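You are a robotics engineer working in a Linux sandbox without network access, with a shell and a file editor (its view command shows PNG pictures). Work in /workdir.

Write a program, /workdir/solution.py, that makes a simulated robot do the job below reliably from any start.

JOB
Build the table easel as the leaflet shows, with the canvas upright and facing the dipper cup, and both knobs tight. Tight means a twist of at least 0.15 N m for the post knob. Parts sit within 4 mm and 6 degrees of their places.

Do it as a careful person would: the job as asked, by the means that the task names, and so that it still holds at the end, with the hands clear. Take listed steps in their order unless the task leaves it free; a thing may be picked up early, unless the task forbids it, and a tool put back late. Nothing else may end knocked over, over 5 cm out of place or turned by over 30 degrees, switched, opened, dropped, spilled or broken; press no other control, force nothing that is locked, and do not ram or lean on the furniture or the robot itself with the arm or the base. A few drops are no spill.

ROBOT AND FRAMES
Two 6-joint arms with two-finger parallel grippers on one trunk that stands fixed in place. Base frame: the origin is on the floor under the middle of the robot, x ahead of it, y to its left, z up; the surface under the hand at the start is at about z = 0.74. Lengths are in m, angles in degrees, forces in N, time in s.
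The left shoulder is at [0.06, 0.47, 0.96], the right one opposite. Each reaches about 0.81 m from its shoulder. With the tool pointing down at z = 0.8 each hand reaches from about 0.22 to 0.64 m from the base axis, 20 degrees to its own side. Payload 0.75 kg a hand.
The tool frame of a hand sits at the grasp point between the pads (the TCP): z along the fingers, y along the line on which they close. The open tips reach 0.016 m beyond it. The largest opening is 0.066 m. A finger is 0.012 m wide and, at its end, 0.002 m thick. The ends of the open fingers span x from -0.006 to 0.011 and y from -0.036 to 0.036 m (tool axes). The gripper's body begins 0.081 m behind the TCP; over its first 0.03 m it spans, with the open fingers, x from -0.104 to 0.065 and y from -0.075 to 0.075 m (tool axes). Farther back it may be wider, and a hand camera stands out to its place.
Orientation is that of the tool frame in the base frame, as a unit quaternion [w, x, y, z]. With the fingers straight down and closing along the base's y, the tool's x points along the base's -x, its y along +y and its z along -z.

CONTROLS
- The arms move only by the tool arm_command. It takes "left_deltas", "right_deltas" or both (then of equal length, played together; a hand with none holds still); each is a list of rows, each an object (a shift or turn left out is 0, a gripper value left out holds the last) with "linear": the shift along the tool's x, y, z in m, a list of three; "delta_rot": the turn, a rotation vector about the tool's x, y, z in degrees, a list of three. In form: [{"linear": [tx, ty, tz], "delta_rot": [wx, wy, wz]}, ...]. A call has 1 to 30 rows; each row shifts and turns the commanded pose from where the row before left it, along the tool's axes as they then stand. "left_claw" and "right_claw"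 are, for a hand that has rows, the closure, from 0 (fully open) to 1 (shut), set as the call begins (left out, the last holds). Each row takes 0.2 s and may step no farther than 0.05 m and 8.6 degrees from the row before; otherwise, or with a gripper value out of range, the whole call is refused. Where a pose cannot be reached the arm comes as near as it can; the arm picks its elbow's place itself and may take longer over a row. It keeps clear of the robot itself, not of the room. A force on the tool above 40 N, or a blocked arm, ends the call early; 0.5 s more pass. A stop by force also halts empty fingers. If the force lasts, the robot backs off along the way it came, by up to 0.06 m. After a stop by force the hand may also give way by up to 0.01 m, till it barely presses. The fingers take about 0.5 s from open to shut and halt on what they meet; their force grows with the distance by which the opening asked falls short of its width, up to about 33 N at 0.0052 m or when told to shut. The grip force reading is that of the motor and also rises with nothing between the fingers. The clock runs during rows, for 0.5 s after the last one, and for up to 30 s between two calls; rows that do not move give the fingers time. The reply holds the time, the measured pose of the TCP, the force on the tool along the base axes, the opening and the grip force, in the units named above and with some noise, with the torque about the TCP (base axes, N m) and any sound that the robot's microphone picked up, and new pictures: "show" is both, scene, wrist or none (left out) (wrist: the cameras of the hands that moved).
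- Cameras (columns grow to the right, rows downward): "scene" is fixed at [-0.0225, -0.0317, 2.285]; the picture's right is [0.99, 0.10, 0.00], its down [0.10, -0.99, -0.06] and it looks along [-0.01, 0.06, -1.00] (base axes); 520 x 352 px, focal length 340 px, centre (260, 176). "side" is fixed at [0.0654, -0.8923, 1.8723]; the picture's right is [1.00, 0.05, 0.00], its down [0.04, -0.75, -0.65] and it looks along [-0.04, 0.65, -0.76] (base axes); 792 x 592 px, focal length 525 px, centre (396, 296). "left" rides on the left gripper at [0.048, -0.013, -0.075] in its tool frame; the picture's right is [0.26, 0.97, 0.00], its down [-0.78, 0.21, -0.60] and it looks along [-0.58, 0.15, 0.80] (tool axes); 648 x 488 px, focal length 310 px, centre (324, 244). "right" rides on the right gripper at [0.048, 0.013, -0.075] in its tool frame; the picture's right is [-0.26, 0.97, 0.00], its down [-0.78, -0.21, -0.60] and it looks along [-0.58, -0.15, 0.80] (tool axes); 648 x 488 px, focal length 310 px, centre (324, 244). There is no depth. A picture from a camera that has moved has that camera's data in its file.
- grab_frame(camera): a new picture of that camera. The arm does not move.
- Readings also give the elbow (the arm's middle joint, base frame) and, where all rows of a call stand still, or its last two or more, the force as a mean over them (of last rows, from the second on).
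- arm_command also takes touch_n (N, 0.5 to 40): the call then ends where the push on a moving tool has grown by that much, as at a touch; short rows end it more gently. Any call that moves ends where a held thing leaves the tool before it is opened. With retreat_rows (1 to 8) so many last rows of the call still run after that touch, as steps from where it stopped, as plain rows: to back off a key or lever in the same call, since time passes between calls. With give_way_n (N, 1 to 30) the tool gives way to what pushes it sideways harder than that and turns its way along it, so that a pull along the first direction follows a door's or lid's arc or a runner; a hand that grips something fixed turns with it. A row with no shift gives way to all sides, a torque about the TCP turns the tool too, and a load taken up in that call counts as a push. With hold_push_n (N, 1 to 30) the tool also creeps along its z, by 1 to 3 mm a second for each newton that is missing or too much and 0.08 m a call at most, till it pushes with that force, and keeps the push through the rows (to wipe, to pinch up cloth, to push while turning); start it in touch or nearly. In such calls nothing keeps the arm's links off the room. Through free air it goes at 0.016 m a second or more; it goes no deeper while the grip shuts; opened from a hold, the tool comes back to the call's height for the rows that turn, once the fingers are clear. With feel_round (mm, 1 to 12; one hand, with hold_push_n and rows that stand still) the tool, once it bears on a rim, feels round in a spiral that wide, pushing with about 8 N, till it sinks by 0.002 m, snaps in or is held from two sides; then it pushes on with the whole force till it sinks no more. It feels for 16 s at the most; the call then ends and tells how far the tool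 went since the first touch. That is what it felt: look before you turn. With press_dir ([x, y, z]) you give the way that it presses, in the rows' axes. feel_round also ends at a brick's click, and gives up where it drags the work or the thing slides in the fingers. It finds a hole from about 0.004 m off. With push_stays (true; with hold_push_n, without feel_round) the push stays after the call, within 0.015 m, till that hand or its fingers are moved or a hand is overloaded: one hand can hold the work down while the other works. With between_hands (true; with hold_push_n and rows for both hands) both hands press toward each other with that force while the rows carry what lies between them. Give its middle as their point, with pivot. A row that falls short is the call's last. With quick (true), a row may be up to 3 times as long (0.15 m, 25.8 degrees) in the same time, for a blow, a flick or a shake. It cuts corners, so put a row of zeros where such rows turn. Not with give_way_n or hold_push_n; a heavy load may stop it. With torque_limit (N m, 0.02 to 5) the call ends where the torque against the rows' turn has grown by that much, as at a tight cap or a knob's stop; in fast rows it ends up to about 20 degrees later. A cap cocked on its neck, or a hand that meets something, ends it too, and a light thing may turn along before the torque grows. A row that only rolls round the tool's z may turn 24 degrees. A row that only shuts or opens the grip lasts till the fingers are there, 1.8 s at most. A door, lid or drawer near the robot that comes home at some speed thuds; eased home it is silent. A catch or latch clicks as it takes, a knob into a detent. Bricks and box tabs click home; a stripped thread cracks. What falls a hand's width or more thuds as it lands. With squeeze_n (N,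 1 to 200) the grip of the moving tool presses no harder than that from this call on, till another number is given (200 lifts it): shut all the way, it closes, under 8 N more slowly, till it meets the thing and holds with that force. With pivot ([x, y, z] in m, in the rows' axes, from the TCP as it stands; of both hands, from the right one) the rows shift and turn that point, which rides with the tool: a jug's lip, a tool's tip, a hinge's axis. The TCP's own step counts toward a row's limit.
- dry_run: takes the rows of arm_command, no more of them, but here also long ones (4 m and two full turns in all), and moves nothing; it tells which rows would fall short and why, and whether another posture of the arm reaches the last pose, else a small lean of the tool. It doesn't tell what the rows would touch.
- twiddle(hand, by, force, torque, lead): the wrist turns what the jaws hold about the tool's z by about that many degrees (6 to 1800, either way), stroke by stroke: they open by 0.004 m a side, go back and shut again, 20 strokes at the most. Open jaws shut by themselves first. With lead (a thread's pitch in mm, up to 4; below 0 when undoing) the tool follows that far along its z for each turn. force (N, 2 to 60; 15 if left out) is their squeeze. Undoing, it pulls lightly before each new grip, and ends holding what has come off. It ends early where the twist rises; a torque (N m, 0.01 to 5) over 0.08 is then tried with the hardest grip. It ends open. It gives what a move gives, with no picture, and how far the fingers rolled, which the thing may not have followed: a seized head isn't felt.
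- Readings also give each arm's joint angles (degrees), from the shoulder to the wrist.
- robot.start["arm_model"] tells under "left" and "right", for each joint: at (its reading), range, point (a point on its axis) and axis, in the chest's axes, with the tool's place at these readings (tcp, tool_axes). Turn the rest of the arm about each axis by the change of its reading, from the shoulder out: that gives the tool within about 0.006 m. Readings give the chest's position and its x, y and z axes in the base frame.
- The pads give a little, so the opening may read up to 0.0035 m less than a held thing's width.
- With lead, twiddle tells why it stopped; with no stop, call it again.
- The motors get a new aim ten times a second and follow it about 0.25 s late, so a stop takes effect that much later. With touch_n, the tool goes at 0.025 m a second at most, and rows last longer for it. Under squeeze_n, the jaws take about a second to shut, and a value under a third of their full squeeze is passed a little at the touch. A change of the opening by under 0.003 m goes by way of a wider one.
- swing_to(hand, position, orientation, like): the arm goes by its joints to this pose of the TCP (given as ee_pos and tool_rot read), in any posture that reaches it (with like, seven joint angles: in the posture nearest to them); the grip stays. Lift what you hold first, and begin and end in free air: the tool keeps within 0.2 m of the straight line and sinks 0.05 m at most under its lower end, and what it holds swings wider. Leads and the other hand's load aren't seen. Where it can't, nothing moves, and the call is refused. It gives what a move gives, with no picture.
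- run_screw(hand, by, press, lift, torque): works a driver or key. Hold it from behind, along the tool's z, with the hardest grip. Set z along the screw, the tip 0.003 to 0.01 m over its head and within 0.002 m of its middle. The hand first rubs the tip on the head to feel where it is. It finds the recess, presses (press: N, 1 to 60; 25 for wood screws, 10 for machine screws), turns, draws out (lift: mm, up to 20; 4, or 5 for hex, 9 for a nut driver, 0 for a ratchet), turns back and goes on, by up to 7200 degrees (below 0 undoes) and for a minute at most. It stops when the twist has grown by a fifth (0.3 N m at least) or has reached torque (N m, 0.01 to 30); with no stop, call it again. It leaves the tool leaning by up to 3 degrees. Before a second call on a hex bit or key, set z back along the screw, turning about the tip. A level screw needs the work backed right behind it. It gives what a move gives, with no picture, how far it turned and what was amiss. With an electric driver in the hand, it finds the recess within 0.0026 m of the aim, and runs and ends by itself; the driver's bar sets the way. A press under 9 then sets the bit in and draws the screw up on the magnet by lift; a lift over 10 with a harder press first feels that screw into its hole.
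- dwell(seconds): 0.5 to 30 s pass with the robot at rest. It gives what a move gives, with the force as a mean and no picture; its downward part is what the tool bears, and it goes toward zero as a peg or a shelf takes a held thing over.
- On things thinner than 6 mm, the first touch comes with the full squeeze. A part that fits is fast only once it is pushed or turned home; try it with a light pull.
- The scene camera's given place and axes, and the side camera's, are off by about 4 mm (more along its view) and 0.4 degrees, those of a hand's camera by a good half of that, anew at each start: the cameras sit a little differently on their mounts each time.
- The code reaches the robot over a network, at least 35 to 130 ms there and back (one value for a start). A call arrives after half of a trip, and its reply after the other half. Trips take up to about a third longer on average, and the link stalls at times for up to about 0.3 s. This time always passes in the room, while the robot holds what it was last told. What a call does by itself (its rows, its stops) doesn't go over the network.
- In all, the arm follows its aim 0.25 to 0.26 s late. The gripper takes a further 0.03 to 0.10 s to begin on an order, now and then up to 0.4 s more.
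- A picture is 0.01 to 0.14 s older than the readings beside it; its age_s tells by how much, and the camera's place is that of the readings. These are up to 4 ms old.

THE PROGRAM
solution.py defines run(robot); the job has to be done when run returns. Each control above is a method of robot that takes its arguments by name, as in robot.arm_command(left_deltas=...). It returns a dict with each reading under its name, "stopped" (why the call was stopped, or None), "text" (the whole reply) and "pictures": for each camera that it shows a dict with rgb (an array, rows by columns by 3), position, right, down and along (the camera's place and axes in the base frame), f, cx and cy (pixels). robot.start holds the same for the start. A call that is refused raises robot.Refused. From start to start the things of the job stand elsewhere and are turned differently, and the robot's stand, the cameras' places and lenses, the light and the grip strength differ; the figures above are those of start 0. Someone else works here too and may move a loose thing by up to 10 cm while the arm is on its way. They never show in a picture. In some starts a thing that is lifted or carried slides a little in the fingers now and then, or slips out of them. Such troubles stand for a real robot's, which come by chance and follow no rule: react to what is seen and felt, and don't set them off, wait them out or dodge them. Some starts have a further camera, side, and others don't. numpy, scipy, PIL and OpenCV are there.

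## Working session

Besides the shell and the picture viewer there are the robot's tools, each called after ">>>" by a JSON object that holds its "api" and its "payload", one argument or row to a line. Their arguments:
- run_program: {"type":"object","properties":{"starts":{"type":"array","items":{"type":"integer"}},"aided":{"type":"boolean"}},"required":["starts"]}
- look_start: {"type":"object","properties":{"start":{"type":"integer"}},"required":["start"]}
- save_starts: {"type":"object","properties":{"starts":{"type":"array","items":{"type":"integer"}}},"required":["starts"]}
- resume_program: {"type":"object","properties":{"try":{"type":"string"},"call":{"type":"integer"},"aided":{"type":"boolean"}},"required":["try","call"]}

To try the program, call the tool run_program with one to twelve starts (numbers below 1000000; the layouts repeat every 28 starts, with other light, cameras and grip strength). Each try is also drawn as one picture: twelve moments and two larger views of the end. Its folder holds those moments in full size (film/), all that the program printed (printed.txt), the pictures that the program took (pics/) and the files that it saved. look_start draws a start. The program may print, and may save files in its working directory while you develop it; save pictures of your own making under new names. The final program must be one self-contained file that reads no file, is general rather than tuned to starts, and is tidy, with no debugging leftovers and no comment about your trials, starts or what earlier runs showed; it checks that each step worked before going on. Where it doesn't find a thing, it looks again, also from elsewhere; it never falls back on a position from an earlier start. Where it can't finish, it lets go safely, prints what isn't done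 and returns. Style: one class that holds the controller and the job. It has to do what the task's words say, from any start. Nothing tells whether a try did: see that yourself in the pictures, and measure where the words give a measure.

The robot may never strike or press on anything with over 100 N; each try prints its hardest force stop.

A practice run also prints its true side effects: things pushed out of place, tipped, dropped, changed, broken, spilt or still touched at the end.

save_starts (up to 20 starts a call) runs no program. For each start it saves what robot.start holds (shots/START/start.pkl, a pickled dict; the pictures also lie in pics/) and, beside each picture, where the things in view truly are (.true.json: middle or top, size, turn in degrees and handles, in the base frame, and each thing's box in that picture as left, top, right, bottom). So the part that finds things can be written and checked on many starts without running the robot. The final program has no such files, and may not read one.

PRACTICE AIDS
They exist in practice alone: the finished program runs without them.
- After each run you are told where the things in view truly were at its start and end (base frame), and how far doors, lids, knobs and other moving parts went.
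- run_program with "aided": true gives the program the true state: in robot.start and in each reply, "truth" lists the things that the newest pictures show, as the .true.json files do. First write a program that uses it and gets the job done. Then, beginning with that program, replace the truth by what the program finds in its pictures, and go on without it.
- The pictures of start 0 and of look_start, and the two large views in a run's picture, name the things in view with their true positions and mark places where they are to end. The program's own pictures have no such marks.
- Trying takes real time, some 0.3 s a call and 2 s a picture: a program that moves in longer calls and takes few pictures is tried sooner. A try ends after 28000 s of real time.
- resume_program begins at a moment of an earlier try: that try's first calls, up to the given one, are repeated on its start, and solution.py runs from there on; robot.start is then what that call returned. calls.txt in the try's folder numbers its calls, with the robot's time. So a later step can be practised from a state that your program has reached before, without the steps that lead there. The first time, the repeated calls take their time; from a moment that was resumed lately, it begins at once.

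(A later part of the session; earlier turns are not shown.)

```bash
cd /workdir; ls -d runs/034*; for d in runs/034*; do echo $d $(ls $d | wc -l) $(wc -l < $d/calls.txt); done; tail -5 runs/034_start3/calls.txt; cat runs/034_start3/printed.txt; ls -la runs/034_start3 runs/034_start3/pics | head -50; du -sh runs; df -h /workdir | tail -1
```

```text
runs/034_start0
runs/034_start1
runs/034_start10
runs/034_start13
runs/034_start14
runs/034_start2
runs/034_start3
runs/034_start4
runs/034_start5
runs/034_start7
runs/034_start8
runs/034_start9
runs/034_start0 3
runs/034_start1 3
runs/034_start10 3
runs/034_start13 133 1176
runs/034_start14 3
runs/034_start2 3
runs/034_start3 6 77
runs/034_start4 3
runs/034_start5 3
runs/034_start7 3
runs/034_start8 3
runs/034_start9 3
73 109.3 s swing_to
74 110.0 s arm_command
75 111.8 s swing_to
76 113.1 s swing_to
77 113.9 s arm_command
[14 23s] calib 2 med 0.3 max 0.3 [0.3 0.3]
runs/034_start3:
total 1376
drwxr-xr-x  4 agent agent    4096 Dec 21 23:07 .
drwxr-xr-x 59 agent agent    4096 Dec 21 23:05 ..
-rw-r--r--  1 agent agent    1519 Jan  1  1970 calls.txt
drwxr-xr-x  2 agent agent    4096 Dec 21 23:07 film
-rw-r--r--  1 agent agent 1288428 Jan  1  1970 film.png
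drwxr-xr-x  2 agent agent    4096 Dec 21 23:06 pics
-rw-r--r--  1 agent agent      43 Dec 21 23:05 printed.txt
-rw-r--r--  1 agent agent   92142 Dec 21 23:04 solution.py

runs/034_start3/pics:
total 10108
drwxr-xr-x 2 agent agent   4096 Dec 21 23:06 .
drwxr-xr-x 4 agent agent   4096 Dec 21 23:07 ..
-rw-r--r-- 1 agent agent    195 Jan  1  1970 000_left.json
-rw-r--r-- 1 agent agent 436317 Jan  1  1970 000_left.png
-rw-r--r-- 1 agent agent    199 Jan  1  1970 000_right.json
-rw-r--r-- 1 agent agent 380971 Jan  1  1970 000_right.png
-rw-r--r-- 1 agent agent    198 Jan  1  1970 000_scene.json
-rw-r--r-- 1 agent agent 267915 Jan  1  1970 000_scene.png
-rw-r--r-- 1 agent agent    197 Jan  1  1970 000_side.json
-rw-r--r-- 1 agent agent 638605 Jan  1  1970 000_side.png
-rw-r--r-- 1 agent agent    198 Jan  1  1970 008_left.json
-rw-r--r-- 1 agent agent 435337 Jan  1  1970 008_left.png
-rw-r--r-- 1 agent agent    202 Jan  1  1970 014_right.json
-rw-r--r-- 1 agent agent 373879 Jan  1  1970 014_right.png
-rw-r--r-- 1 agent agent    196 Jan  1  1970 022_left.json
-rw-r--r-- 1 agent agent 428618 Jan  1  1970 022_left.png
-rw-r--r-- 1 agent agent    201 Jan  1  1970 028_left.json
-rw-r--r-- 1 agent agent 425663 Jan  1  1970 028_left.png
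-rw-r--r-- 1 agent agent    200 Jan  1  1970 032_left.json
-rw-r--r-- 1 agent agent 439691 Jan  1  1970 032_left.png
-rw-r--r-- 1 agent agent    200 Jan  1  1970 036_left.json
-rw-r--r-- 1 agent agent 407646 Jan  1  1970 036_left.png
-rw-r--r-- 1 agent agent    202 Jan  1  1970 040_left.json
-rw-r--r-- 1 agent agent 411430 Jan  1  1970 040_left.png
-rw-r--r-- 1 agent agent    198 Jan  1  1970 044_left.json
-rw-r--r-- 1 agent agent 419608 Jan  1  1970 044_left.png
-rw-r--r-- 1 agent agent    201 Jan  1  1970 050_left.json
-rw-r--r-- 1 agent agent 426558 Jan  1  1970 050_left.png
-rw-r--r-- 1 agent agent    201 Jan  1  1970 053_left.json
-rw-r--r-- 1 agent agent 397442 Jan  1  1970 053_left.png
-rw-r--r-- 1 agent agent    200 Jan  1  1970 056_left.json
-rw-r--r-- 1 agent agent 410766 Jan  1  1970 056_left.png
-rw-r--r-- 1 agent agent    201 Jan  1  1970 058_left.json
-rw-r--r-- 1 agent agent 427875 Jan  1  1970 058_left.png
-rw-r--r-- 1 agent agent    201 Jan  1  1970 061_left.json
-rw-r--r-- 1 agent agent 387884 Jan  1  1970 061_left.png
-rw-r--r-- 1 agent agent    199 Jan  1  1970 068_right.json
845M	runs
/dev/vda        252G  2.4G   79G   3% /bash: runs/034_start0/calls.txt: No such file or directory
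bash: runs/034_start1/calls.txt: No such file or directory
bash: runs/034_start10/calls.txt: No such file or directory
bash: runs/034_start14/calls.txt: No such file or directory
bash: runs/034_start2/calls.txt: No such file or directory
bash: runs/034_start4/calls.txt: No such file or directory
bash: runs/034_start5/calls.txt: No such file or directory
bash: runs/034_start7/calls.txt: No such file or directory
bash: runs/034_start8/calls.txt: No such file or directory
bash: runs/034_start9/calls.txt: No such file or directory
```

```bash
cd /workdir; grep -v "settled in [12] \|^\[[0-9]* [0-9]*s\]   hold" runs/034_start13/printed.txt | cut -c1-170 | head -230
```

```text
[14 22s] calib 2 med 0.3 max 0.3 [0.2 0.3]
[85 182s] calib 16 med 1.0 max 1.6 [1.4 1. ]
[85 182s] find holder [543. 229. 739.] 119 m 0.26 s 0.68 err 5/0
[85 182s] find canvas [ 459. -259.  747.] -73 m 0.56 s 0.84 err 6/1
[85 182s] find ledge [265. 268. 740.] -53 m 0.56 s 0.85 err 3/0
[85 182s] find rail [223.  11. 740.] 86 m 0.72 s 0.98 err 3/0
[85 182s] find clamp [ 314. -228.  742.] 73 m 0.66 s 0.91 err 5/1
[85 182s] find collar [378. 239. 740.] 64 m 0.72 s 0.95 err 3/0
[85 182s] find collar [331. 409. 740.] 1 m 0.57 s 0.93 err 3/1
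[85 182s] find cup [324.  25. 741.] 4 m 0.53 s 0.80 err 4/5
[85 182s] find leaflet [ 686. -151.  740.] -87 m 0.25 s 0.70 err 8/1
[85 182s] find knob [318.  98. 740.] 3 m 0.62 s 0.94 err 4/7
[85 182s] find knob [ 196. -256.  739.] 1 m 0.20 s 0.62 err 2/1
[85 182s] CK surveyed cpu 213
[85 182s] site [340.   0.] -90.0
[85 182s] CK prepare cpu 214
[85 182s] take ledge left cost 61 tilt 0 [265. 268. 740.] [300. 275.]
[89 220s]   locate ledge [ 0.6 -1.1  0.   0.1] sup 0.96/123 err 4/0
[93 230s]   grip 47.6 32.9 [ 0.1  0.4 -0.2 -0.1  0.  -0.1]
[103 252s]   locate ledge [0.3 1.4 0.  0.3] sup 0.96/124 err 4/1
[103 252s] CK prepare cpu 219
[103 252s] take rail right cost 104 tilt 0 [223.  11. 740.] [ 425. -350.]
[110 273s]   locate rail [ 0.2 -1.3 -0.4 -0.2] sup 0.88/51 err 3/0
[116 287s]   settled in 4 [ 0.2  0.6 -0.7]
[117 289s]   grip 23.3 32.8 [-0.1  1.5 -1.7  0.1 -0.  -0.1]
[129 318s]   locate rail [-0.8 -2.6 -0.  -0.5] sup 0.79/52 err 7/1
[129 318s] CK prepare cpu 226
[129 318s] take knob left cost 29 tilt 0 [318.  98. 740.] [275. 150.]
[136 335s]   locate knob [-0.3 -0.  -0.  -2.8] sup 0.93/51 err 4/5
[140 345s]   grip 24.7 33.1 [-0.8  1.8 -1.9  0.4  0.  -0.1]
[148 364s]   locate knob [ 0.6 -0.9  0.3  4.7] sup 0.80/51 err 5/5
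[148 364s] CK prepare cpu 228
[148 364s] take knob right cost 42 tilt -45 [ 196. -256.  739.] [ 275. -175.]
[158 387s]   locate knob [-3.3 -1.1  0.  -5.2] sup 0.79/56 err 5/6
[162 398s]   grip 24.4 32.5 [ 0.   0.9  1.3 -0.1  0.2 -0.1]
[171 420s]   locate knob [ 1.8  0.7 -0.1 -8.9] sup 0.89/55 err 5/1
[171 420s] CK prepare cpu 230
[171 420s] take cup left cost 26 tilt 0 [324.  25. 741.] [300. 200.]
[180 443s]   locate cup [ 0.2 -1.  -0.   3.7] sup 0.68/48 err 5/1
[184 453s]   grip 36.7 33.2 [ 0.2  1.7 -1.3  0.6 -0.2 -0.3]
[193 474s]   locate cup [-0.1 -1.5  0.1 -1. ] sup 0.65/48 err 4/3
[193 474s] CK prepare cpu 235
[193 474s] take foot left cost -80 tilt 10 [460.  -5. 740.] final
[198 489s]   locate foot [ 0.2 -0.4  0.1 -0.1] sup 0.77/88 err 4/0
[203 502s]   grip 35.5 33.0 [-0.5 -0.2 -0.   0.1  0.1  0.2]
[204 506s]   drag lag [-2.8 -1.6 -0.4 -0.2  0.1 -1.2] [5.2, -5.9, -4.2]
[205 511s]   drag lag [-0.7 -1.3 -0.5 -0.  -0.3 -1.6] [3.2, -7.1, -4.5]
[206 515s]   drag lag [ 2.3  0.7 -0.3  0.3 -0.2 -0.7] [-1.4, 6.3, -1.0]
[207 520s]   drag lag [ 4.2  2.8 -0.5  0.3 -0.3 -1.2] [-2.5, 9.1, 0.3]
[211 529s]   locate foot [ 0.2  0.8 -0.3 -0.6] sup 0.94/110 err 5/0
[211 529s] calib 17 med 1.1 max 1.6 [1.  1.3]
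[211 529s] CK prepare cpu 239
[211 529s] take foot right cost -147 tilt 0 [367.  15. 740.] final
[220 551s]   locate foot [-0.6  0.   0.3  0.1] sup 0.86/99 err 4/0
[224 561s]   grip 35.8 33.1 [ 0.2 -0.  -0.2  0.2  0.2 -0.1]
[225 564s]   drag lag [ 0.3 -0.5  0.2  0.2  0.3 -2.1] [4.2, 6.9, -4.6]
[226 566s]   drag lag [-0.1 -0.1  0.1  0.1  0.4 -1.1] [3.1, 5.0, -4.2]
[227 568s]   drag lag [-0.8  0.2 -0.   0.1  0.3 -0.5] [2.9, 3.5, -5.6]
[228 571s]   drag lag [-1.   0.6  0.6 -0.   0.3 -1.6] [-2.8, -2.5, -1.0]
[229 573s]   drag lag [ 1.9 -1.6  0.2 -0.2  0.5 -2.6] [-2.4, -3.2, 0.7]
[233 582s]   locate foot [ 0.5  1.3  0.  -0.9] sup 0.86/140 err 4/1
[233 582s] calib 18 med 1.1 max 1.6 [1.3 0.9]
[233 582s] CK prepare cpu 243
[233 582s] CK step post cpu 243
[233 582s] take post left cost 0 tilt 55 [561. 199. 746.] final
[243 603s]   locate post [-0.2  2.  -0.2  0.8] sup 0.93/60 err 6/1
[248 616s]   grip 12.8 32.8 [ 1.  -0.7  0.  -0.2 -0.1 -0.2]
[260 642s]   foot -0.3 -0.8 0.3 0.2 -0.3 0.0 | foot 0.87/89 post 0.84/38 
[263 649s]   foot -0.0 -0.1 -0.5 -0.1 0.1 0.1 | foot 0.88/92 post 0.88/44 
[270 666s]   settled in 7 [ 0.5 -1.  -0.2  0.5 -1.  -0.2]
[272 670s]   foot -0.2 -0.2 0.1 -0.0 -0.0 0.1 | foot 0.86/93 post 0.89/37 
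[272 670s]   h 19.7 [ 1.2 -0.8  7.6  1.2 -0.8  7.6]
[274 676s]   foot -0.7 -0.4 -0.7 0.0 0.0 -0.1 | foot 0.84/90 post 0.89/42 
[280 691s]   settled in 6 [-0.5  0.3  0.1 -0.5  0.3  0.1]
[282 695s]   foot -0.2 -0.1 0.4 -0.0 0.0 -0.1 | foot 0.85/95 post 0.83/25 
[282 695s]   h 19.7 [0.7 0.1 2.9 0.7 0.1 2.9]
[284 701s]   foot -0.3 0.7 0.2 0.1 0.3 -0.1 | foot 0.83/118 post 0.80/22 
[284 701s]   h 0.0 [-0.1  0.1  0.8 -0.1  0.1  0.8]
[287 710s]   foot 0.1 0.0 -0.5 0.0 -0.2 -0.0 | foot 0.89/125 post 0.86/76 SEAT 0.3 0.1 0.1 -0.0 -0.0 1.0
[287 710s] calib 20 med 1.1 max 1.7 [1.6 1.4]
[287 710s] CK step post cpu 256
[287 710s] take post left cost 0 tilt 55 [527. 260. 745.] final
[297 736s]   locate post [0.3 4.  0.3 1.6] sup 0.88/60 err 8/0
[302 750s]   settled in 3 [-0.2 -0.2 -0.2]
[303 753s]   grip 13.2 33.2 [ 0.5 -0.9 -0.1  0.1  0.  -0.1]
[315 782s]   foot -0.1 0.3 -0.6 0.2 -0.3 -0.2 | foot 0.88/184 post 0.82/12 post 0.90/55 
[318 790s]   foot 0.7 0.5 0.4 0.1 0.1 -0.2 | foot 0.86/199 post 0.76/10 post 0.87/57 
[321 800s]   settled in 3 [ 0.3 -0.2 -0.5  0.3 -0.2 -0.5]
[323 804s]   foot 0.0 0.2 -0.3 0.1 0.0 0.0 | foot 0.88/202 post 0.75/9 post 0.55/74 
[323 804s]   h 19.7 [ 0.6 -1.7  8.1  0.6 -1.7  8.1]
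[325 810s]   foot -0.7 -0.3 -0.2 -0.1 0.0 0.1 | foot 0.86/197 post 0.77/10 post 0.86/57 
[332 828s]   settled in 7 [1.6 0.1 1.5 1.6 0.1 1.5]
[334 831s]   foot 0.1 0.3 0.3 0.1 0.1 0.1 | foot 0.88/199 post 0.78/10 post 0.85/60 
[334 831s]   h 19.7 [ 3.9 -1.   9.1  3.9 -1.   9.1]
[336 836s]   foot -0.4 -0.3 0.2 -0.1 -0.1 -0.1 | foot 0.88/191 post 0.81/11 post 0.86/54 
[339 844s]   foot -0.0 0.1 -0.4 -0.2 -0.1 -0.0 | foot 0.88/192 post 0.78/10 post 0.83/63 
[339 844s]   h 19.7 [-0.3 -0.9  7.2 -0.3 -0.9  7.2]
[341 849s]   foot 0.2 -0.1 0.1 0.2 0.1 0.0 | foot 0.88/187 post 0.81/11 post 0.89/53 
[347 864s]   settled in 6 [ 0.2  0.2 -0.   0.2  0.2 -0. ]
[349 867s]   foot -0.2 -0.0 0.3 0.0 0.0 -0.0 | foot 0.88/192 post 0.80/11 post 0.83/58 
[349 867s]   h 19.7 [ 4.2 -2.7  9.3  4.2 -2.7  9.3]
[351 872s]   foot 0.1 -0.1 -0.3 -0.0 0.1 0.0 | foot 0.87/187 post 0.82/11 post 0.88/53 
[355 882s]   foot -0.2 0.3 0.1 0.0 -0.0 0.1 | foot 0.87/190 post 0.81/11 post 0.86/57 
[355 882s]   h 19.7 [ 4.1 -1.6  9.1  4.1 -1.6  9.1]
[357 887s]   foot 0.3 -0.2 -0.2 -0.0 -0.0 0.0 | foot 0.86/186 post 0.82/11 post 0.88/53 
[360 895s]   settled in 3 [-0.3 -0.3  0.7 -0.3 -0.3  0.7]
[362 899s]   foot -0.1 -0.0 0.2 -0.0 -0.0 -0.1 | foot 0.87/185 post 0.81/12 post 0.86/58 
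[362 899s]   h 19.7 [ 4.1 -4.4  9.3  4.1 -4.4  9.3]
[364 904s]   foot 0.4 -0.1 -0.3 -0.0 0.1 0.1 | foot 0.85/182 post 0.80/12 post 0.87/54 
[368 915s]   settled in 4 [-0.2  0.2  0.3 -0.2  0.2  0.3]
[370 918s]   foot -0.5 -0.1 0.5 0.2 0.2 -0.0 | foot 0.83/208 post 0.82/10 post 0.83/55 
[370 918s]   h 19.7 [ 0.3  0.3 -2.   0.3  0.3 -2. ]
[372 924s]   foot -0.2 0.1 -0.0 -0.0 0.1 0.1 | foot 0.79/226 post 0.77/8 post 0.84/63 
[372 924s]   h 0.0 [0.4 0.1 0.2 0.4 0.1 0.2]
[375 933s]   foot 0.1 -0.2 -0.3 -0.2 -0.1 0.1 | foot 0.82/238 post 0.85/36 post 0.86/113 SEAT -0.0 -0.0 0.2 -0.0 0.2 1.2
[375 933s] calib 22 med 1.1 max 1.8 [0.8 1.2]
[375 933s] CK step collar cpu 285
[375 933s] take collar left cost 21 tilt 48 [331. 409. 740.] final
[386 959s]   locate collar [0. 0. 0. 0.] sup 0.00/79 err 4/1
Looking again: the collar is not where it was.
[398 985s] find collar [399. 402. 740.] 1 m 0.53 s 0.85 err 3/1
[398 985s] CK step collar cpu 288
[398 985s] take collar left cost 10 tilt 52 [399. 402. 740.] final
[402 997s]   locate collar [-0.   2.4 -0.8  0.1] sup 0.89/68 err 1/1
[407 1009s]   settled in 3 [ 0.7 -0.3  0. ]
[408 1011s]   grip 24.8 32.9 [ 2.9 -1.1  0.1 -0.1 -0.2 -0.2]
[417 1032s]   foot 1.8 1.3 -0.1 -0.0 -0.1 -0.2 | foot 0.86/125 post 0.73/63 post 0.81/118 collar 0.60/116 
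[420 1040s]   foot -0.3 0.6 0.2 -0.0 0.1 -0.0 | foot 0.88/125 post 0.69/63 post 0.87/59 collar 0.64/115 
[423 1048s]   foot 0.8 -0.7 -0.2 -0.1 -0.1 0.0 | foot 0.88/125 post 0.69/63 post 0.73/30 collar 0.59/116 
[423 1048s]   h 150.3 [ 1.6 -1.1  6.7  1.6 -1.1  6.7]
[425 1054s]   foot -0.5 0.4 0.3 0.0 0.0 -0.1 | foot 0.86/125 post 0.68/64 post 0.83/71 collar 0.61/115 
[431 1070s]   settled in 6 [-0.4  0.3  0.2 -0.4  0.3  0.2]
[433 1074s]   foot -0.1 -0.8 -1.2 -0.1 0.1 0.2 | foot 0.87/125 post 0.67/64 post 0.78/33 collar 0.62/117 
[433 1074s]   h 150.3 [1.5 0.1 8.1 1.5 0.1 8.1]
[435 1080s]   foot 0.1 0.5 1.4 0.1 -0.1 -0.2 | foot 0.84/125 post 0.69/64 post 0.85/57 collar 0.63/117 
[439 1090s]   foot 0.2 0.0 -1.1 -0.1 -0.0 0.1 | foot 0.87/125 post 0.66/64 post 0.73/35 collar 0.64/116 
[439 1090s]   h 150.3 [ 0.9 -2.9  8.3  0.9 -2.9  8.3]
[441 1095s]   foot -0.3 0.0 1.0 0.1 0.1 -0.1 | foot 0.86/125 post 0.65/64 post 0.89/65 collar 0.62/115 
[448 1112s]   settled in 7 [-0.4  0.9 -0.7 -0.4  0.9 -0.7]
[450 1116s]   foot -0.0 0.2 -0.9 0.0 -0.1 0.0 | foot 0.87/125 post 0.65/64 post 0.79/29 collar 0.68/115 
[450 1116s]   h 150.3 [ 2.5 -0.9  0.4  2.5 -0.9  0.4]
[451 1121s]   h 125.0 [ 3.8 -1.5  5.7  3.8 -1.5  5.7]
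[453 1125s]   foot -0.2 -0.3 1.3 0.0 0.1 0.0 | foot 0.86/125 post 0.64/64 post 0.85/67 collar 0.55/88 
[456 1133s]   foot 0.2 -0.9 -0.8 0.0 -0.1 0.1 | foot 0.87/125 post 0.64/64 post 0.78/29 collar 0.58/88 
[456 1133s]   h 150.3 [ 3.  -0.3  0.4  3.  -0.3  0.4]
[457 1137s]   h 125.0 [2.3 1.  0.8 2.3 1.  0.8]
[458 1140s]   h 99.7 [ 2.6  1.3 -0.3  2.6  1.3 -0.3]
[459 1143s]   h 74.4 [3.4 1.7 1.2 3.4 1.7 1.2]
[460 1146s]   h 49.1 [2.8 1.9 0.9 2.8 1.9 0.9]
[461 1148s]   h 23.8 [ 3.2 -0.2  1.4  3.2 -0.2  1.4]
[463 1152s]   foot -0.4 -0.4 0.0 0.0 0.1 -0.0 | foot 0.85/141 post 0.65/64 post 0.77/80 collar 0.68/58 
[463 1152s]   h 0.0 [ 4.6 -0.3  0.7  4.6 -0.3  0.7]
[466 1162s]   foot -0.2 0.4 0.3 0.0 0.1 0.1 | foot 0.88/165 post 0.65/64 post 0.83/114 collar 0.83/84 SEAT 0.2 0.4 -0.1 -0.1 0.0 0.5
[466 1162s] calib 24 med 1.2 max 2.0 [1.  1.5]
[466 1162s] CK step collar cpu 313
[466 1162s] take collar left cost 35 tilt 48 [378. 239. 740.] final
[474 1185s]   locate collar [-3.   1.6 -0.9 -0.3] sup 0.96/72 err 6/0
[478 1195s]   grip 25.1 32.5 [ 2.3 -0.1 -0.2 -0.3 -0.3  0.3]
[487 1219s]   foot 0.4 0.1 0.3 -0.1 -0.1 -0.1 | foot 0.82/83 post 0.73/118 post 0.62/54 collar 0.77/34 collar 0.54/111 
[490 1227s]   foot 0.4 1.3 -0.8 0.1 -0.1 -0.1 | foot 0.84/82 post 0.68/62 post 0.59/54 collar 0.79/33 collar 0.59/115 
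[497 1244s]   settled in 7 [ 0.2  0.5 -0.2  0.2  0.5 -0.2]
[499 1248s]   foot 0.2 -0.8 -0.2 0.1 0.1 0.2 | foot 0.86/81 post 0.75/30 post 0.63/54 collar 0.80/33 collar 0.45/90 
[499 1248s]   h 150.3 [ 3.5 -0.1  0.4  3.5 -0.1  0.4]
[500 1252s]   h 125.0 [ 4.2 -2.4 18.1  4.2 -2.4 18.1]
[502 1257s]   foot -0.4 1.4 -0.1 -0.1 0.0 -0.4 | foot 0.83/82 post 0.73/87 post 0.59/54 collar 0.80/33 collar 0.62/115 
[509 1275s]   settled in 7 [0.6 0.2 0.9 0.6 0.2 0.9]
[511 1279s]   foot -0.6 1.1 2.3 -0.0 -0.1 0.0 | foot 0.82/81 post 0.67/35 post 0.63/54 collar 0.79/33 collar 0.54/115 
[511 1279s]   h 150.3 [-0.4  0.1 -3.6 -0.4  0.1 -3.6]
[512 1284s]   h 125.0 [ 0.5 -0.7  6.2  0.5 -0.7  6.2]
[514 1288s]   foot 1.2 0.7 -2.4 0.0 0.2 -0.0 | foot 0.84/82 post 0.79/103 post 0.61/54 collar 0.81/42 collar 0.84/114 
[518 1299s]   settled in 4 [ 0.   0.1 -0.4  0.   0.1 -0.4]
[520 1303s]   foot -0.2 1.0 0.9 -0.0 -0.1 -0.0 | foot 0.85/81 post 0.61/32 post 0.65/54 collar 0.78/33 collar 0.83/114 
[520 1303s]   h 150.3 [-0.5  0.1 -0.8 -0.5  0.1 -0.8]
[521 1307s]   h 125.0 [-0.5 -1.9 -0.1 -0.5 -1.9 -0.1]
[522 1310s]   h 99.7 [-0.2 -1.1  0.4 -0.2 -1.1  0.4]
[523 1312s]   h 74.4 [ 0.6 -1.3  1.7  0.6 -1.3  1.7]
[524 1315s]   h 49.1 [ 0.3  1.  -1.3  0.3  1.  -1.3]
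[525 1318s]   h 23.8 [ 0.6 -0.8  3.8  0.6 -0.8  3.8]
[527 1322s]   foot 1.8 -0.9 -1.1 0.0 0.1 0.6 | foot 0.73/120 post 0.64/77 post 0.69/55 collar 0.76/33 collar 0.78/53 
[527 1322s]   h 0.0 [ 0.7 -0.4  1.8  0.7 -0.4  1.8]
[530 1331s]   foot -0.4 -3.8 1.0 0.0 0.0 0.1 | foot 0.88/146 post 0.75/112 post 0.66/59 collar 0.78/84 SEAT -0.2 0.1 -0.0 0.1 -0.1 0.3
[530 1331s] calib 26 med 1.2 max 2.1 [0.6 1.9]
[530 1331s] CK step ledge cpu 335
[530 1331s] take ledge left cost 27 tilt 16 [300. 276. 740.] final
[539 1355s]   locate ledge [ 0.1  1.7 -0.1  0. ] sup 0.96/118 err 2/1
[543 1365s]   grip 47.7 33.3 [ 0.1 -0.4  0.5  0.1 -0.3 -0. ]
[554 1393s]   foot 0.5 0.8 -0.0 -0.2 -0.1 -0.1 | foot 0.69/40 post 0.81/50 post 0.70/55 collar 0.87/54 ledge 0.91/182 
[557 1402s]   foot -0.2 -0.2 -0.1 0.1 0.0 -0.0 | foot 0.70/41 post 0.83/26 post 0.67/16 collar 0.83/61 ledge 0.91/234 
[560 1411s]   settled in 3 [ 0.4 -0.3  0.7  0.1 -0.3  0.3]
[562 1415s]   foot -0.2 -0.1 0.6 -0.1 -0.0 -0.1 | foot 0.70/42 post 0.89/49 post 0.62/13 collar 0.89/59 ledge 0.87/238 
[562 1415s]   h 124.3 [-0.1 -0.5 -0.9  0.5 -0.5 -1.5]
[563 1420s]   h 99.1 [-0.4 -0.5 -1.  -0.5 -0.5 -1.4]
[564 1423s]   h 74.0 [-0.9  0.7 -2.3 -1.   0.7 -3.8]
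[565 1425s]   h 48.8 [-0.2  0.5  0.9  0.1  0.5 -0.2]
[566 1428s]   h 23.7 [-0.1 -0.2 -0.5 -0.3 -0.2 -1.2]
[568 1432s]   foot -0.4 -0.1 -0.8 -0.0 -0.1 0.0 | foot 0.83/28 post 0.77/79 post 0.73/8 collar 0.00/0 ledge 0.88/175 
[568 1432s]   h 0.0 [ 0.4 -0.1  0.1  0.6 -0.1  0.6]
[571 1445s]   foot -0.6 -0.0 1.0 -0.1 0.2 -0.1 | foot 0.90/27 post 0.69/138 post 0.72/56 ledge 0.91/229 SEAT 0.0 0.3 0.0 -0.1 0.1 0.3
[571 1445s] CK step canvas cpu 353
[571 1445s] take canvas right cost 17 tilt -20 [ 459. -259.  747.] final
[580 1465s]   locate canvas [-0.6 -1.  -1.1  0.2] sup 0.67/40 err 7/0
[584 1474s]   grip 14.9 32.8 [ 0.7 -0.5 -0.7  0.1  0.   0. ]
[592 1491s]   foot 0.0 0.2 -0.1 -0.1 0.1 0.3 | foot 0.91/99 post 0.59/4 post 0.82/62 ledge 0.90/184 canvas 0.65/37 
[595 1503s]   foot 0.2 -0.0 -0.9 -0.1 -0.1 -0.0 | foot 0.91/107 post 0.61/3 post 0.78/60 ledge 0.88/138 canvas 0.90/67 
[602 1521s]   settled in 7 [ 0.4 -0.5  0.4  0.6 -0.5  0.1]
[604 1525s]   foot 0.0 0.1 0.1 -0.0 0.1 -0.1 | foot 0.91/107 post 0.59/3 post 0.76/61 ledge 0.85/137 canvas 0.84/51 
[604 1525s]   h 0.0 [ 0.7 -0.9 -0.8  0.5 -0.9 -0.5]
[607 1537s]   foot 0.1 0.3 1.1 -0.1 -0.1 0.1 | foot 0.88/118 post 0.71/55 post 0.71/122 canvas 0.88/70 SEAT 0.0 0.2 -0.5 -0.3 0.1 0.2
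[607 1537s] calib 28 med 1.2 max 2.4 [2.4 2.4]
[607 1537s] CK step clamp cpu 364
[607 1537s] take clamp right cost 17 tilt 15 [ 314. -228.  742.] final
[615 1557s]   locate clamp [ 0.9  1.3 -0.4  0. ] sup 0.87/44 err 5/1
[620 1569s]   grip 27.0 33.0 [ 1.4  1.1 -0.2  0.3 -0.3 -0.1]
   STOPPED 621 arm_command stopped in row 10 (right hand): the held thing left the tool; the commanded pose is now the measured one
Looking again: the clamp slipped out of the fingers.
[634 1598s] find clamp [ 310. -227.  740.] 71 m 0.64 s 0.91 err 5/1
[634 1598s] CK step clamp cpu 368
[634 1598s] take clamp right cost 23 tilt 15 [ 310. -227.  740.] final
[638 1611s]   locate clamp [-0.8  0.1 -0.1  0.1] sup 0.87/44 err 6/1
[642 1620s]   grip 27.4 32.7 [ 0.8 -0.1  0.7 -0.2 -0.1 -0.1]
[651 1642s]   foot 0.5 -0.8 -0.2 -0.1 -0.2 0.2 | foot 0.77/7 post 0.79/54 post 0.74/58 canvas 0.93/41 clamp 0.83/62 
[654 1649s]   foot -0.1 0.4 0.9 0.0 0.1 0.1 | foot 0.87/13 post 0.93/26 post 0.77/31 canvas 0.87/41 clamp 0.93/72 
[661 1667s]   settled in 7 [-0.1 -0.3 -1.3 -0.  -0.3 -1.2]
[663 1671s]   foot 0.4 -0.4 -0.9 -0.1 -0.0 -0.1 | foot 0.86/13 post 0.84/21 post 0.70/30 canvas 0.91/41 clamp 0.93/89 
[663 1671s]   h 26.8 [ 0.1 -0.   1.8  1.4 -0.1  1.7]
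[665 1678s]   foot 0.2 0.5 0.7 0.1 0.0 -0.1 | foot 0.88/15 post 0.81/41 post 0.70/101 canvas 0.85/15 clamp 0.90/84 
[665 1678s]   h 0.0 [-0.3  0.4 -0.5  0.4  0.4 -1.1]
[668 1688s]   foot -0.4 -0.7 0.1 -0.0 -0.2 0.1 | foot 0.85/12 post 0.83/42 post 0.75/107 clamp 0.90/91 SEAT -0.1 -0.0 -0.4 0.1 0.2 0.2
[668 1688s] CK step rail cpu 380
[668 1688s] take rail right cost 17 tilt 15 [ 423. -352.  740.] final
```

```bash
cd /workdir; grep -v "settled in [12] \|^\[[0-9]* [0-9]*s\]   hold" runs/034_start13/printed.txt | cut -c1-170 | sed -n 231,290p; ls runs/034_start13/pics/*.png | wc -l; ls -la --time-style=full-iso runs/034_start13/ck_* | awk '{print $7,$9}' | sort
```

```text
[675 1706s]   locate rail [-0.4  0.4 -0.3 -0. ] sup 0.96/51 err 7/1
[680 1718s]   grip 22.9 33.2 [-0.1  0.1 -0.9  0.4 -0.2 -0. ]
[688 1736s]   foot -0.3 0.2 0.4 -0.1 -0.2 -0.0 | foot 0.79/8 post 0.84/60 post 0.84/63 clamp 0.88/73 rail 0.93/59 
[691 1744s]   foot 0.2 0.2 0.1 0.0 0.0 -0.0 | foot 0.81/9 post 0.79/59 post 0.86/61 clamp 0.86/74 rail 0.96/97 
[694 1753s]   settled in 3 [ 0.2 -0.5 -0.1  0.2 -0.5  0.1]
[696 1757s]   foot 0.2 0.1 -0.1 0.0 0.0 -0.0 | foot 0.84/11 post 0.73/43 post 0.83/47 clamp 0.87/73 rail 0.97/112 
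[696 1757s]   h 16.0 [-0.5 -0.9 -1.6 -0.1 -0.9 -1.8]
[698 1763s]   foot -0.2 0.3 -0.2 -0.0 0.1 0.0 | foot 0.86/12 post 0.83/17 post 0.85/23 clamp 0.91/64 rail 0.82/116 
[698 1763s]   h 0.0 [ 0.8 -1.2  0.4  1.  -1.2 -0.4]
[701 1773s]   foot 0.2 -0.6 0.0 -0.2 0.0 -0.1 | foot 0.76/6 post 0.83/17 post 0.74/23 rail 0.86/137 SEAT 0.6 0.4 0.0 0.1 -0.2 -0.1
[701 1773s] CK step knob cpu 393
[701 1773s] take knob left cost 11 tilt 0 [275. 149. 740.] final
[710 1794s]   locate knob [-1.1  0.6  0.2  4.4] sup 0.78/53 err 4/1
[714 1804s]   grip 24.8 33.0 [-1.   1.9 -1.   0.2 -0.  -0.1]
[723 1828s]   foot -0.9 -0.2 -1.1 -0.2 0.2 0.2 | foot 0.87/33 post 0.00/0 post 0.85/18 rail 0.81/77 knob 0.87/64 
[726 1835s]   foot 0.5 -0.5 -0.1 -0.0 -0.1 -0.1 | foot 0.88/33 post 0.00/0 post 0.71/17 rail 0.86/72 knob 0.89/63 
[732 1850s]   settled in 6 [0.5 0.2 0.3 0.5 0.2 0.3]
[734 1854s]   foot -0.3 0.3 0.0 -0.1 -0.0 0.1 | foot 0.89/30 post 0.00/0 post 0.74/10 rail 0.90/49 knob 0.83/63 
[734 1854s]   h 4.0 [ 0.2 -0.3  2.5  0.2 -0.3  2.5]
[751 1886s]   wind 300 0.08 24.8
[774 1932s]   wind 304 0.06 24.5
[782 1952s]   settled in 5 [-0.4 -0.2  1.3]
[800 1985s]   wind 300 0.08 24.4
[822 2028s]   wind 292 0.10 24.3
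[844 2071s]   wind 300 0.09 24.5
[850 2086s]   settled in 3 [0.3 0.7 0.3]
[868 2119s]   wind 298 0.09 24.4
[874 2134s]   settled in 3 [ 0.1 -0.2  1.6]
[892 2167s]   wind 301 0.08 24.3
[902 2191s]   settled in 7 [-0.2  0.5 -2.9]
[919 2222s]   wind 106 0.26 24.5
[922 2228s]   foot 0.1 0.1 1.0 0.2 -0.1 -0.9 | foot 0.51/4 post 0.58/4 post 0.77/10 knob 0.86/112 SEAT -0.3 -0.3 0.5 0.1 -0.1 -0.1
[922 2228s] CK step knob cpu 407
[922 2228s] take knob right cost 12 tilt 0 [ 274. -173.  740.] final
[931 2250s]   locate knob [0.6 0.4 0.1 1.6] sup 0.74/53 err 5/3
[935 2259s]   grip 24.9 33.1 [ 0.3 -0.3  0.5  0.2  0.3 -0. ]
[945 2288s]   foot -0.5 0.2 -0.6 -0.0 0.1 0.5 | foot 0.63/30 post 0.79/12 post 0.62/6 knob 0.78/7 knob 0.84/61 
[948 2295s]   foot 0.5 0.1 0.2 0.1 -0.1 -0.3 | foot 0.64/26 post 0.70/9 post 0.60/6 knob 0.78/7 knob 0.81/62 
[955 2313s]   settled in 7 [0.8 0.6 2.9 0.8 0.6 2.9]
[957 2316s]   foot -0.2 -0.4 -0.4 -0.1 0.1 0.1 | foot 0.66/28 post 0.66/7 post 0.58/5 knob 0.71/5 knob 0.81/62 
[957 2316s]   h 4.0 [0.1 0.5 2.  0.1 0.5 2. ]
[974 2349s]   wind 304 0.06 24.9
[980 2364s]   settled in 3 [-0.4 -0.5  0.6]
[998 2397s]   wind 295 0.09 24.2
[1021 2443s]   wind 297 0.09 24.2
[1043 2486s]   wind 295 0.08 24.7
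[1065 2530s]   wind 300 0.07 24.5
[1087 2574s]   wind 292 0.09 24.5
[1110 2619s]   wind 300 0.07 24.5
[1136 2670s]   wind 81 0.25 24.3
[1139 2677s]   foot 0.7 0.3 0.2 0.0 -0.1 0.2 | foot 0.81/66 post 0.00/0 post 0.00/0 knob 0.81/110 SEAT 0.2 0.1 0.5 0.1 -0.0 0.1
[1139 2677s] calib 29 med 1.2 max 2.5 [2.4 1. ]
[1139 2677s] CK step cup cpu 423
[1139 2677s] take cup left cost 26 tilt 30 [301. 199. 740.] final
[1149 2702s]   locate cup [ 0.3  3.2 -0.3 -0.9] sup 0.40/58 err 3/4
[1154 2713s]   settled in 3 [ 0.5 -0.4 -0.2]
[1155 2716s]   grip 36.6 33.0 [ 2.5 -1.7 -0.5 -0.1 -0.4  0.1]
[1160 2733s]   foot 0.3 -0.3 0.3 0.3 -0.0 0.0 | foot 0.73/82 post 0.00/0 post 0.00/0 knob 0.00/0 cup 0.65/36 
[1163 2740s]   foot -0.1 -0.3 -0.2 -0.3 -0.1 0.2 | foot 0.73/42 post 0.00/0 post 0.00/0 knob 0.00/0 cup 0.70/35 
[1166 2747s]   foot -0.3 -0.6 -0.0 -0.1 -0.1 -0.2 | foot 0.72/31 post 0.00/0 post 0.00/0 knob 0.00/0 cup 0.74/25 
214
00:00:23.729484505 runs/034_start13/ck_375.pkl
00:01:26.705483893 runs/034_start13/ck_398.pkl
00:05:44.461481388 runs/034_start13/ck_466.pkl
00:09:54.217478960 runs/034_start13/ck_530.pkl
00:12:51.209477239 runs/034_start13/ck_571.pkl
00:14:56.825476018 runs/034_start13/ck_607.pkl
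00:16:11.733475290 runs/034_start13/ck_634.pkl
00:18:38.049473867 runs/034_start13/ck_668.pkl
00:21:01.009472478 runs/034_start13/ck_701.pkl
00:37:10.869463050 runs/034_start13/ck_922.pkl
00:56:10.329451973 runs/034_start13/ck_1139.pkl
00:59:01.145450312 runs/034_start13/ck_1176.pkl
23:43:31.101494349 runs/034_start13/ck_85.pkl
23:44:45.713493624 runs/034_start13/ck_103.pkl
23:46:08.401492820 runs/034_start13/ck_129.pkl
23:47:00.533492313 runs/034_start13/ck_148.pkl
23:48:10.189491636 runs/034_start13/ck_171.pkl
23:49:19.193490966 runs/034_start13/ck_193.pkl
23:50:27.841490298 runs/034_start13/ck_211.pkl
23:51:31.337489681 runs/034_start13/ck_233.pkl
23:54:30.905487935 runs/034_start13/ck_287.pkl
```

```bash
cd /workdir
grep -n "^\[3[0-7][0-9] " runs/034_start13/printed.txt | grep -v "  foot" | cut -c1-150 | head -60; ./st 034_start13 318 325 339 364
```

```text
97:[302 750s]   settled in 3 [-0.2 -0.2 -0.2]
98:[303 753s]   grip 13.2 33.2 [ 0.5 -0.9 -0.1  0.1  0.  -0.1]
100:[315 782s]   hold [-0.2 -1.9 -0.1 -0.1 -0.2  0.1] 2
102:[318 790s]   hold [-0.  -0.7  1.5  0.   0.1 -0.1] 2
103:[321 800s]   settled in 3 [ 0.3 -0.2 -0.5  0.3 -0.2 -0.5]
105:[323 804s]   hold [-0.9  2.6  0.1  2.   0.8 -0.2] 2
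106:[323 804s]   h 19.7 [ 0.6 -1.7  8.1  0.6 -1.7  8.1]
108:[325 810s]   hold [ 0.4  1.6  0.4  1.9 -0.3  0.3] 2
109:[332 828s]   settled in 7 [1.6 0.1 1.5 1.6 0.1 1.5]
111:[334 831s]   hold [ 0.1  1.7  0.1  1.8 -0.2  0. ] 2
112:[334 831s]   h 19.7 [ 3.9 -1.   9.1  3.9 -1.   9.1]
114:[336 836s]   hold [ 0.   0.   0.1  0.1 -0.   0. ] 2
115:[337 840s]   settled in 1 [-0.5 -0.3 -0.4 -0.5 -0.3 -0.4]
117:[339 844s]   hold [-0.4  1.7 -0.8  1.7  0.4 -0. ] 2
118:[339 844s]   h 19.7 [-0.3 -0.9  7.2 -0.3 -0.9  7.2]
120:[341 849s]   hold [ 0.2  0.5  1.   0.2 -0.2 -0. ] 2
121:[347 864s]   settled in 6 [ 0.2  0.2 -0.   0.2  0.2 -0. ]
123:[349 867s]   hold [ 0.1  1.4  0.2  1.2 -0.1  0.1] 2
124:[349 867s]   h 19.7 [ 4.2 -2.7  9.3  4.2 -2.7  9.3]
126:[351 872s]   hold [ 0.1 -0.2 -0.   0.  -0.  -0. ] 2
127:[353 878s]   settled in 2 [ 0.5 -0.   0.   0.5 -0.   0. ]
129:[355 882s]   hold [ 0.   0.9  0.   0.8 -0.1  0. ] 2
130:[355 882s]   h 19.7 [ 4.1 -1.6  9.1  4.1 -1.6  9.1]
132:[357 887s]   hold [ 0.1 -0.1  0.1  0.  -0.  -0. ] 2
133:[360 895s]   settled in 3 [-0.3 -0.3  0.7 -0.3 -0.3  0.7]
135:[362 899s]   hold [ 0.   0.7  0.   0.7 -0.  -0. ] 2
136:[362 899s]   h 19.7 [ 4.1 -4.4  9.3  4.1 -4.4  9.3]
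138:[364 904s]   hold [ 0.  -0.2  0.1  0.1  0.   0. ] 2
139:[368 915s]   settled in 4 [-0.2  0.2  0.3 -0.2  0.2  0.3]
141:[370 918s]   hold [ 0.1  0.5 -0.4  0.1 -0.2  0. ] 2
142:[370 918s]   h 19.7 [ 0.3  0.3 -2.   0.3  0.3 -2. ]
144:[372 924s]   hold [-0.1  0.6  0.3  0.2  0.1 -0. ] 2
145:[372 924s]   h 0.0 [0.4 0.1 0.2 0.4 0.1 0.2]
147:[375 933s] calib 22 med 1.1 max 1.8 [0.8 1.2]
148:[375 933s] CK step collar cpu 285
149:[375 933s] take collar left cost 21 tilt 48 [331. 409. 740.] final
```

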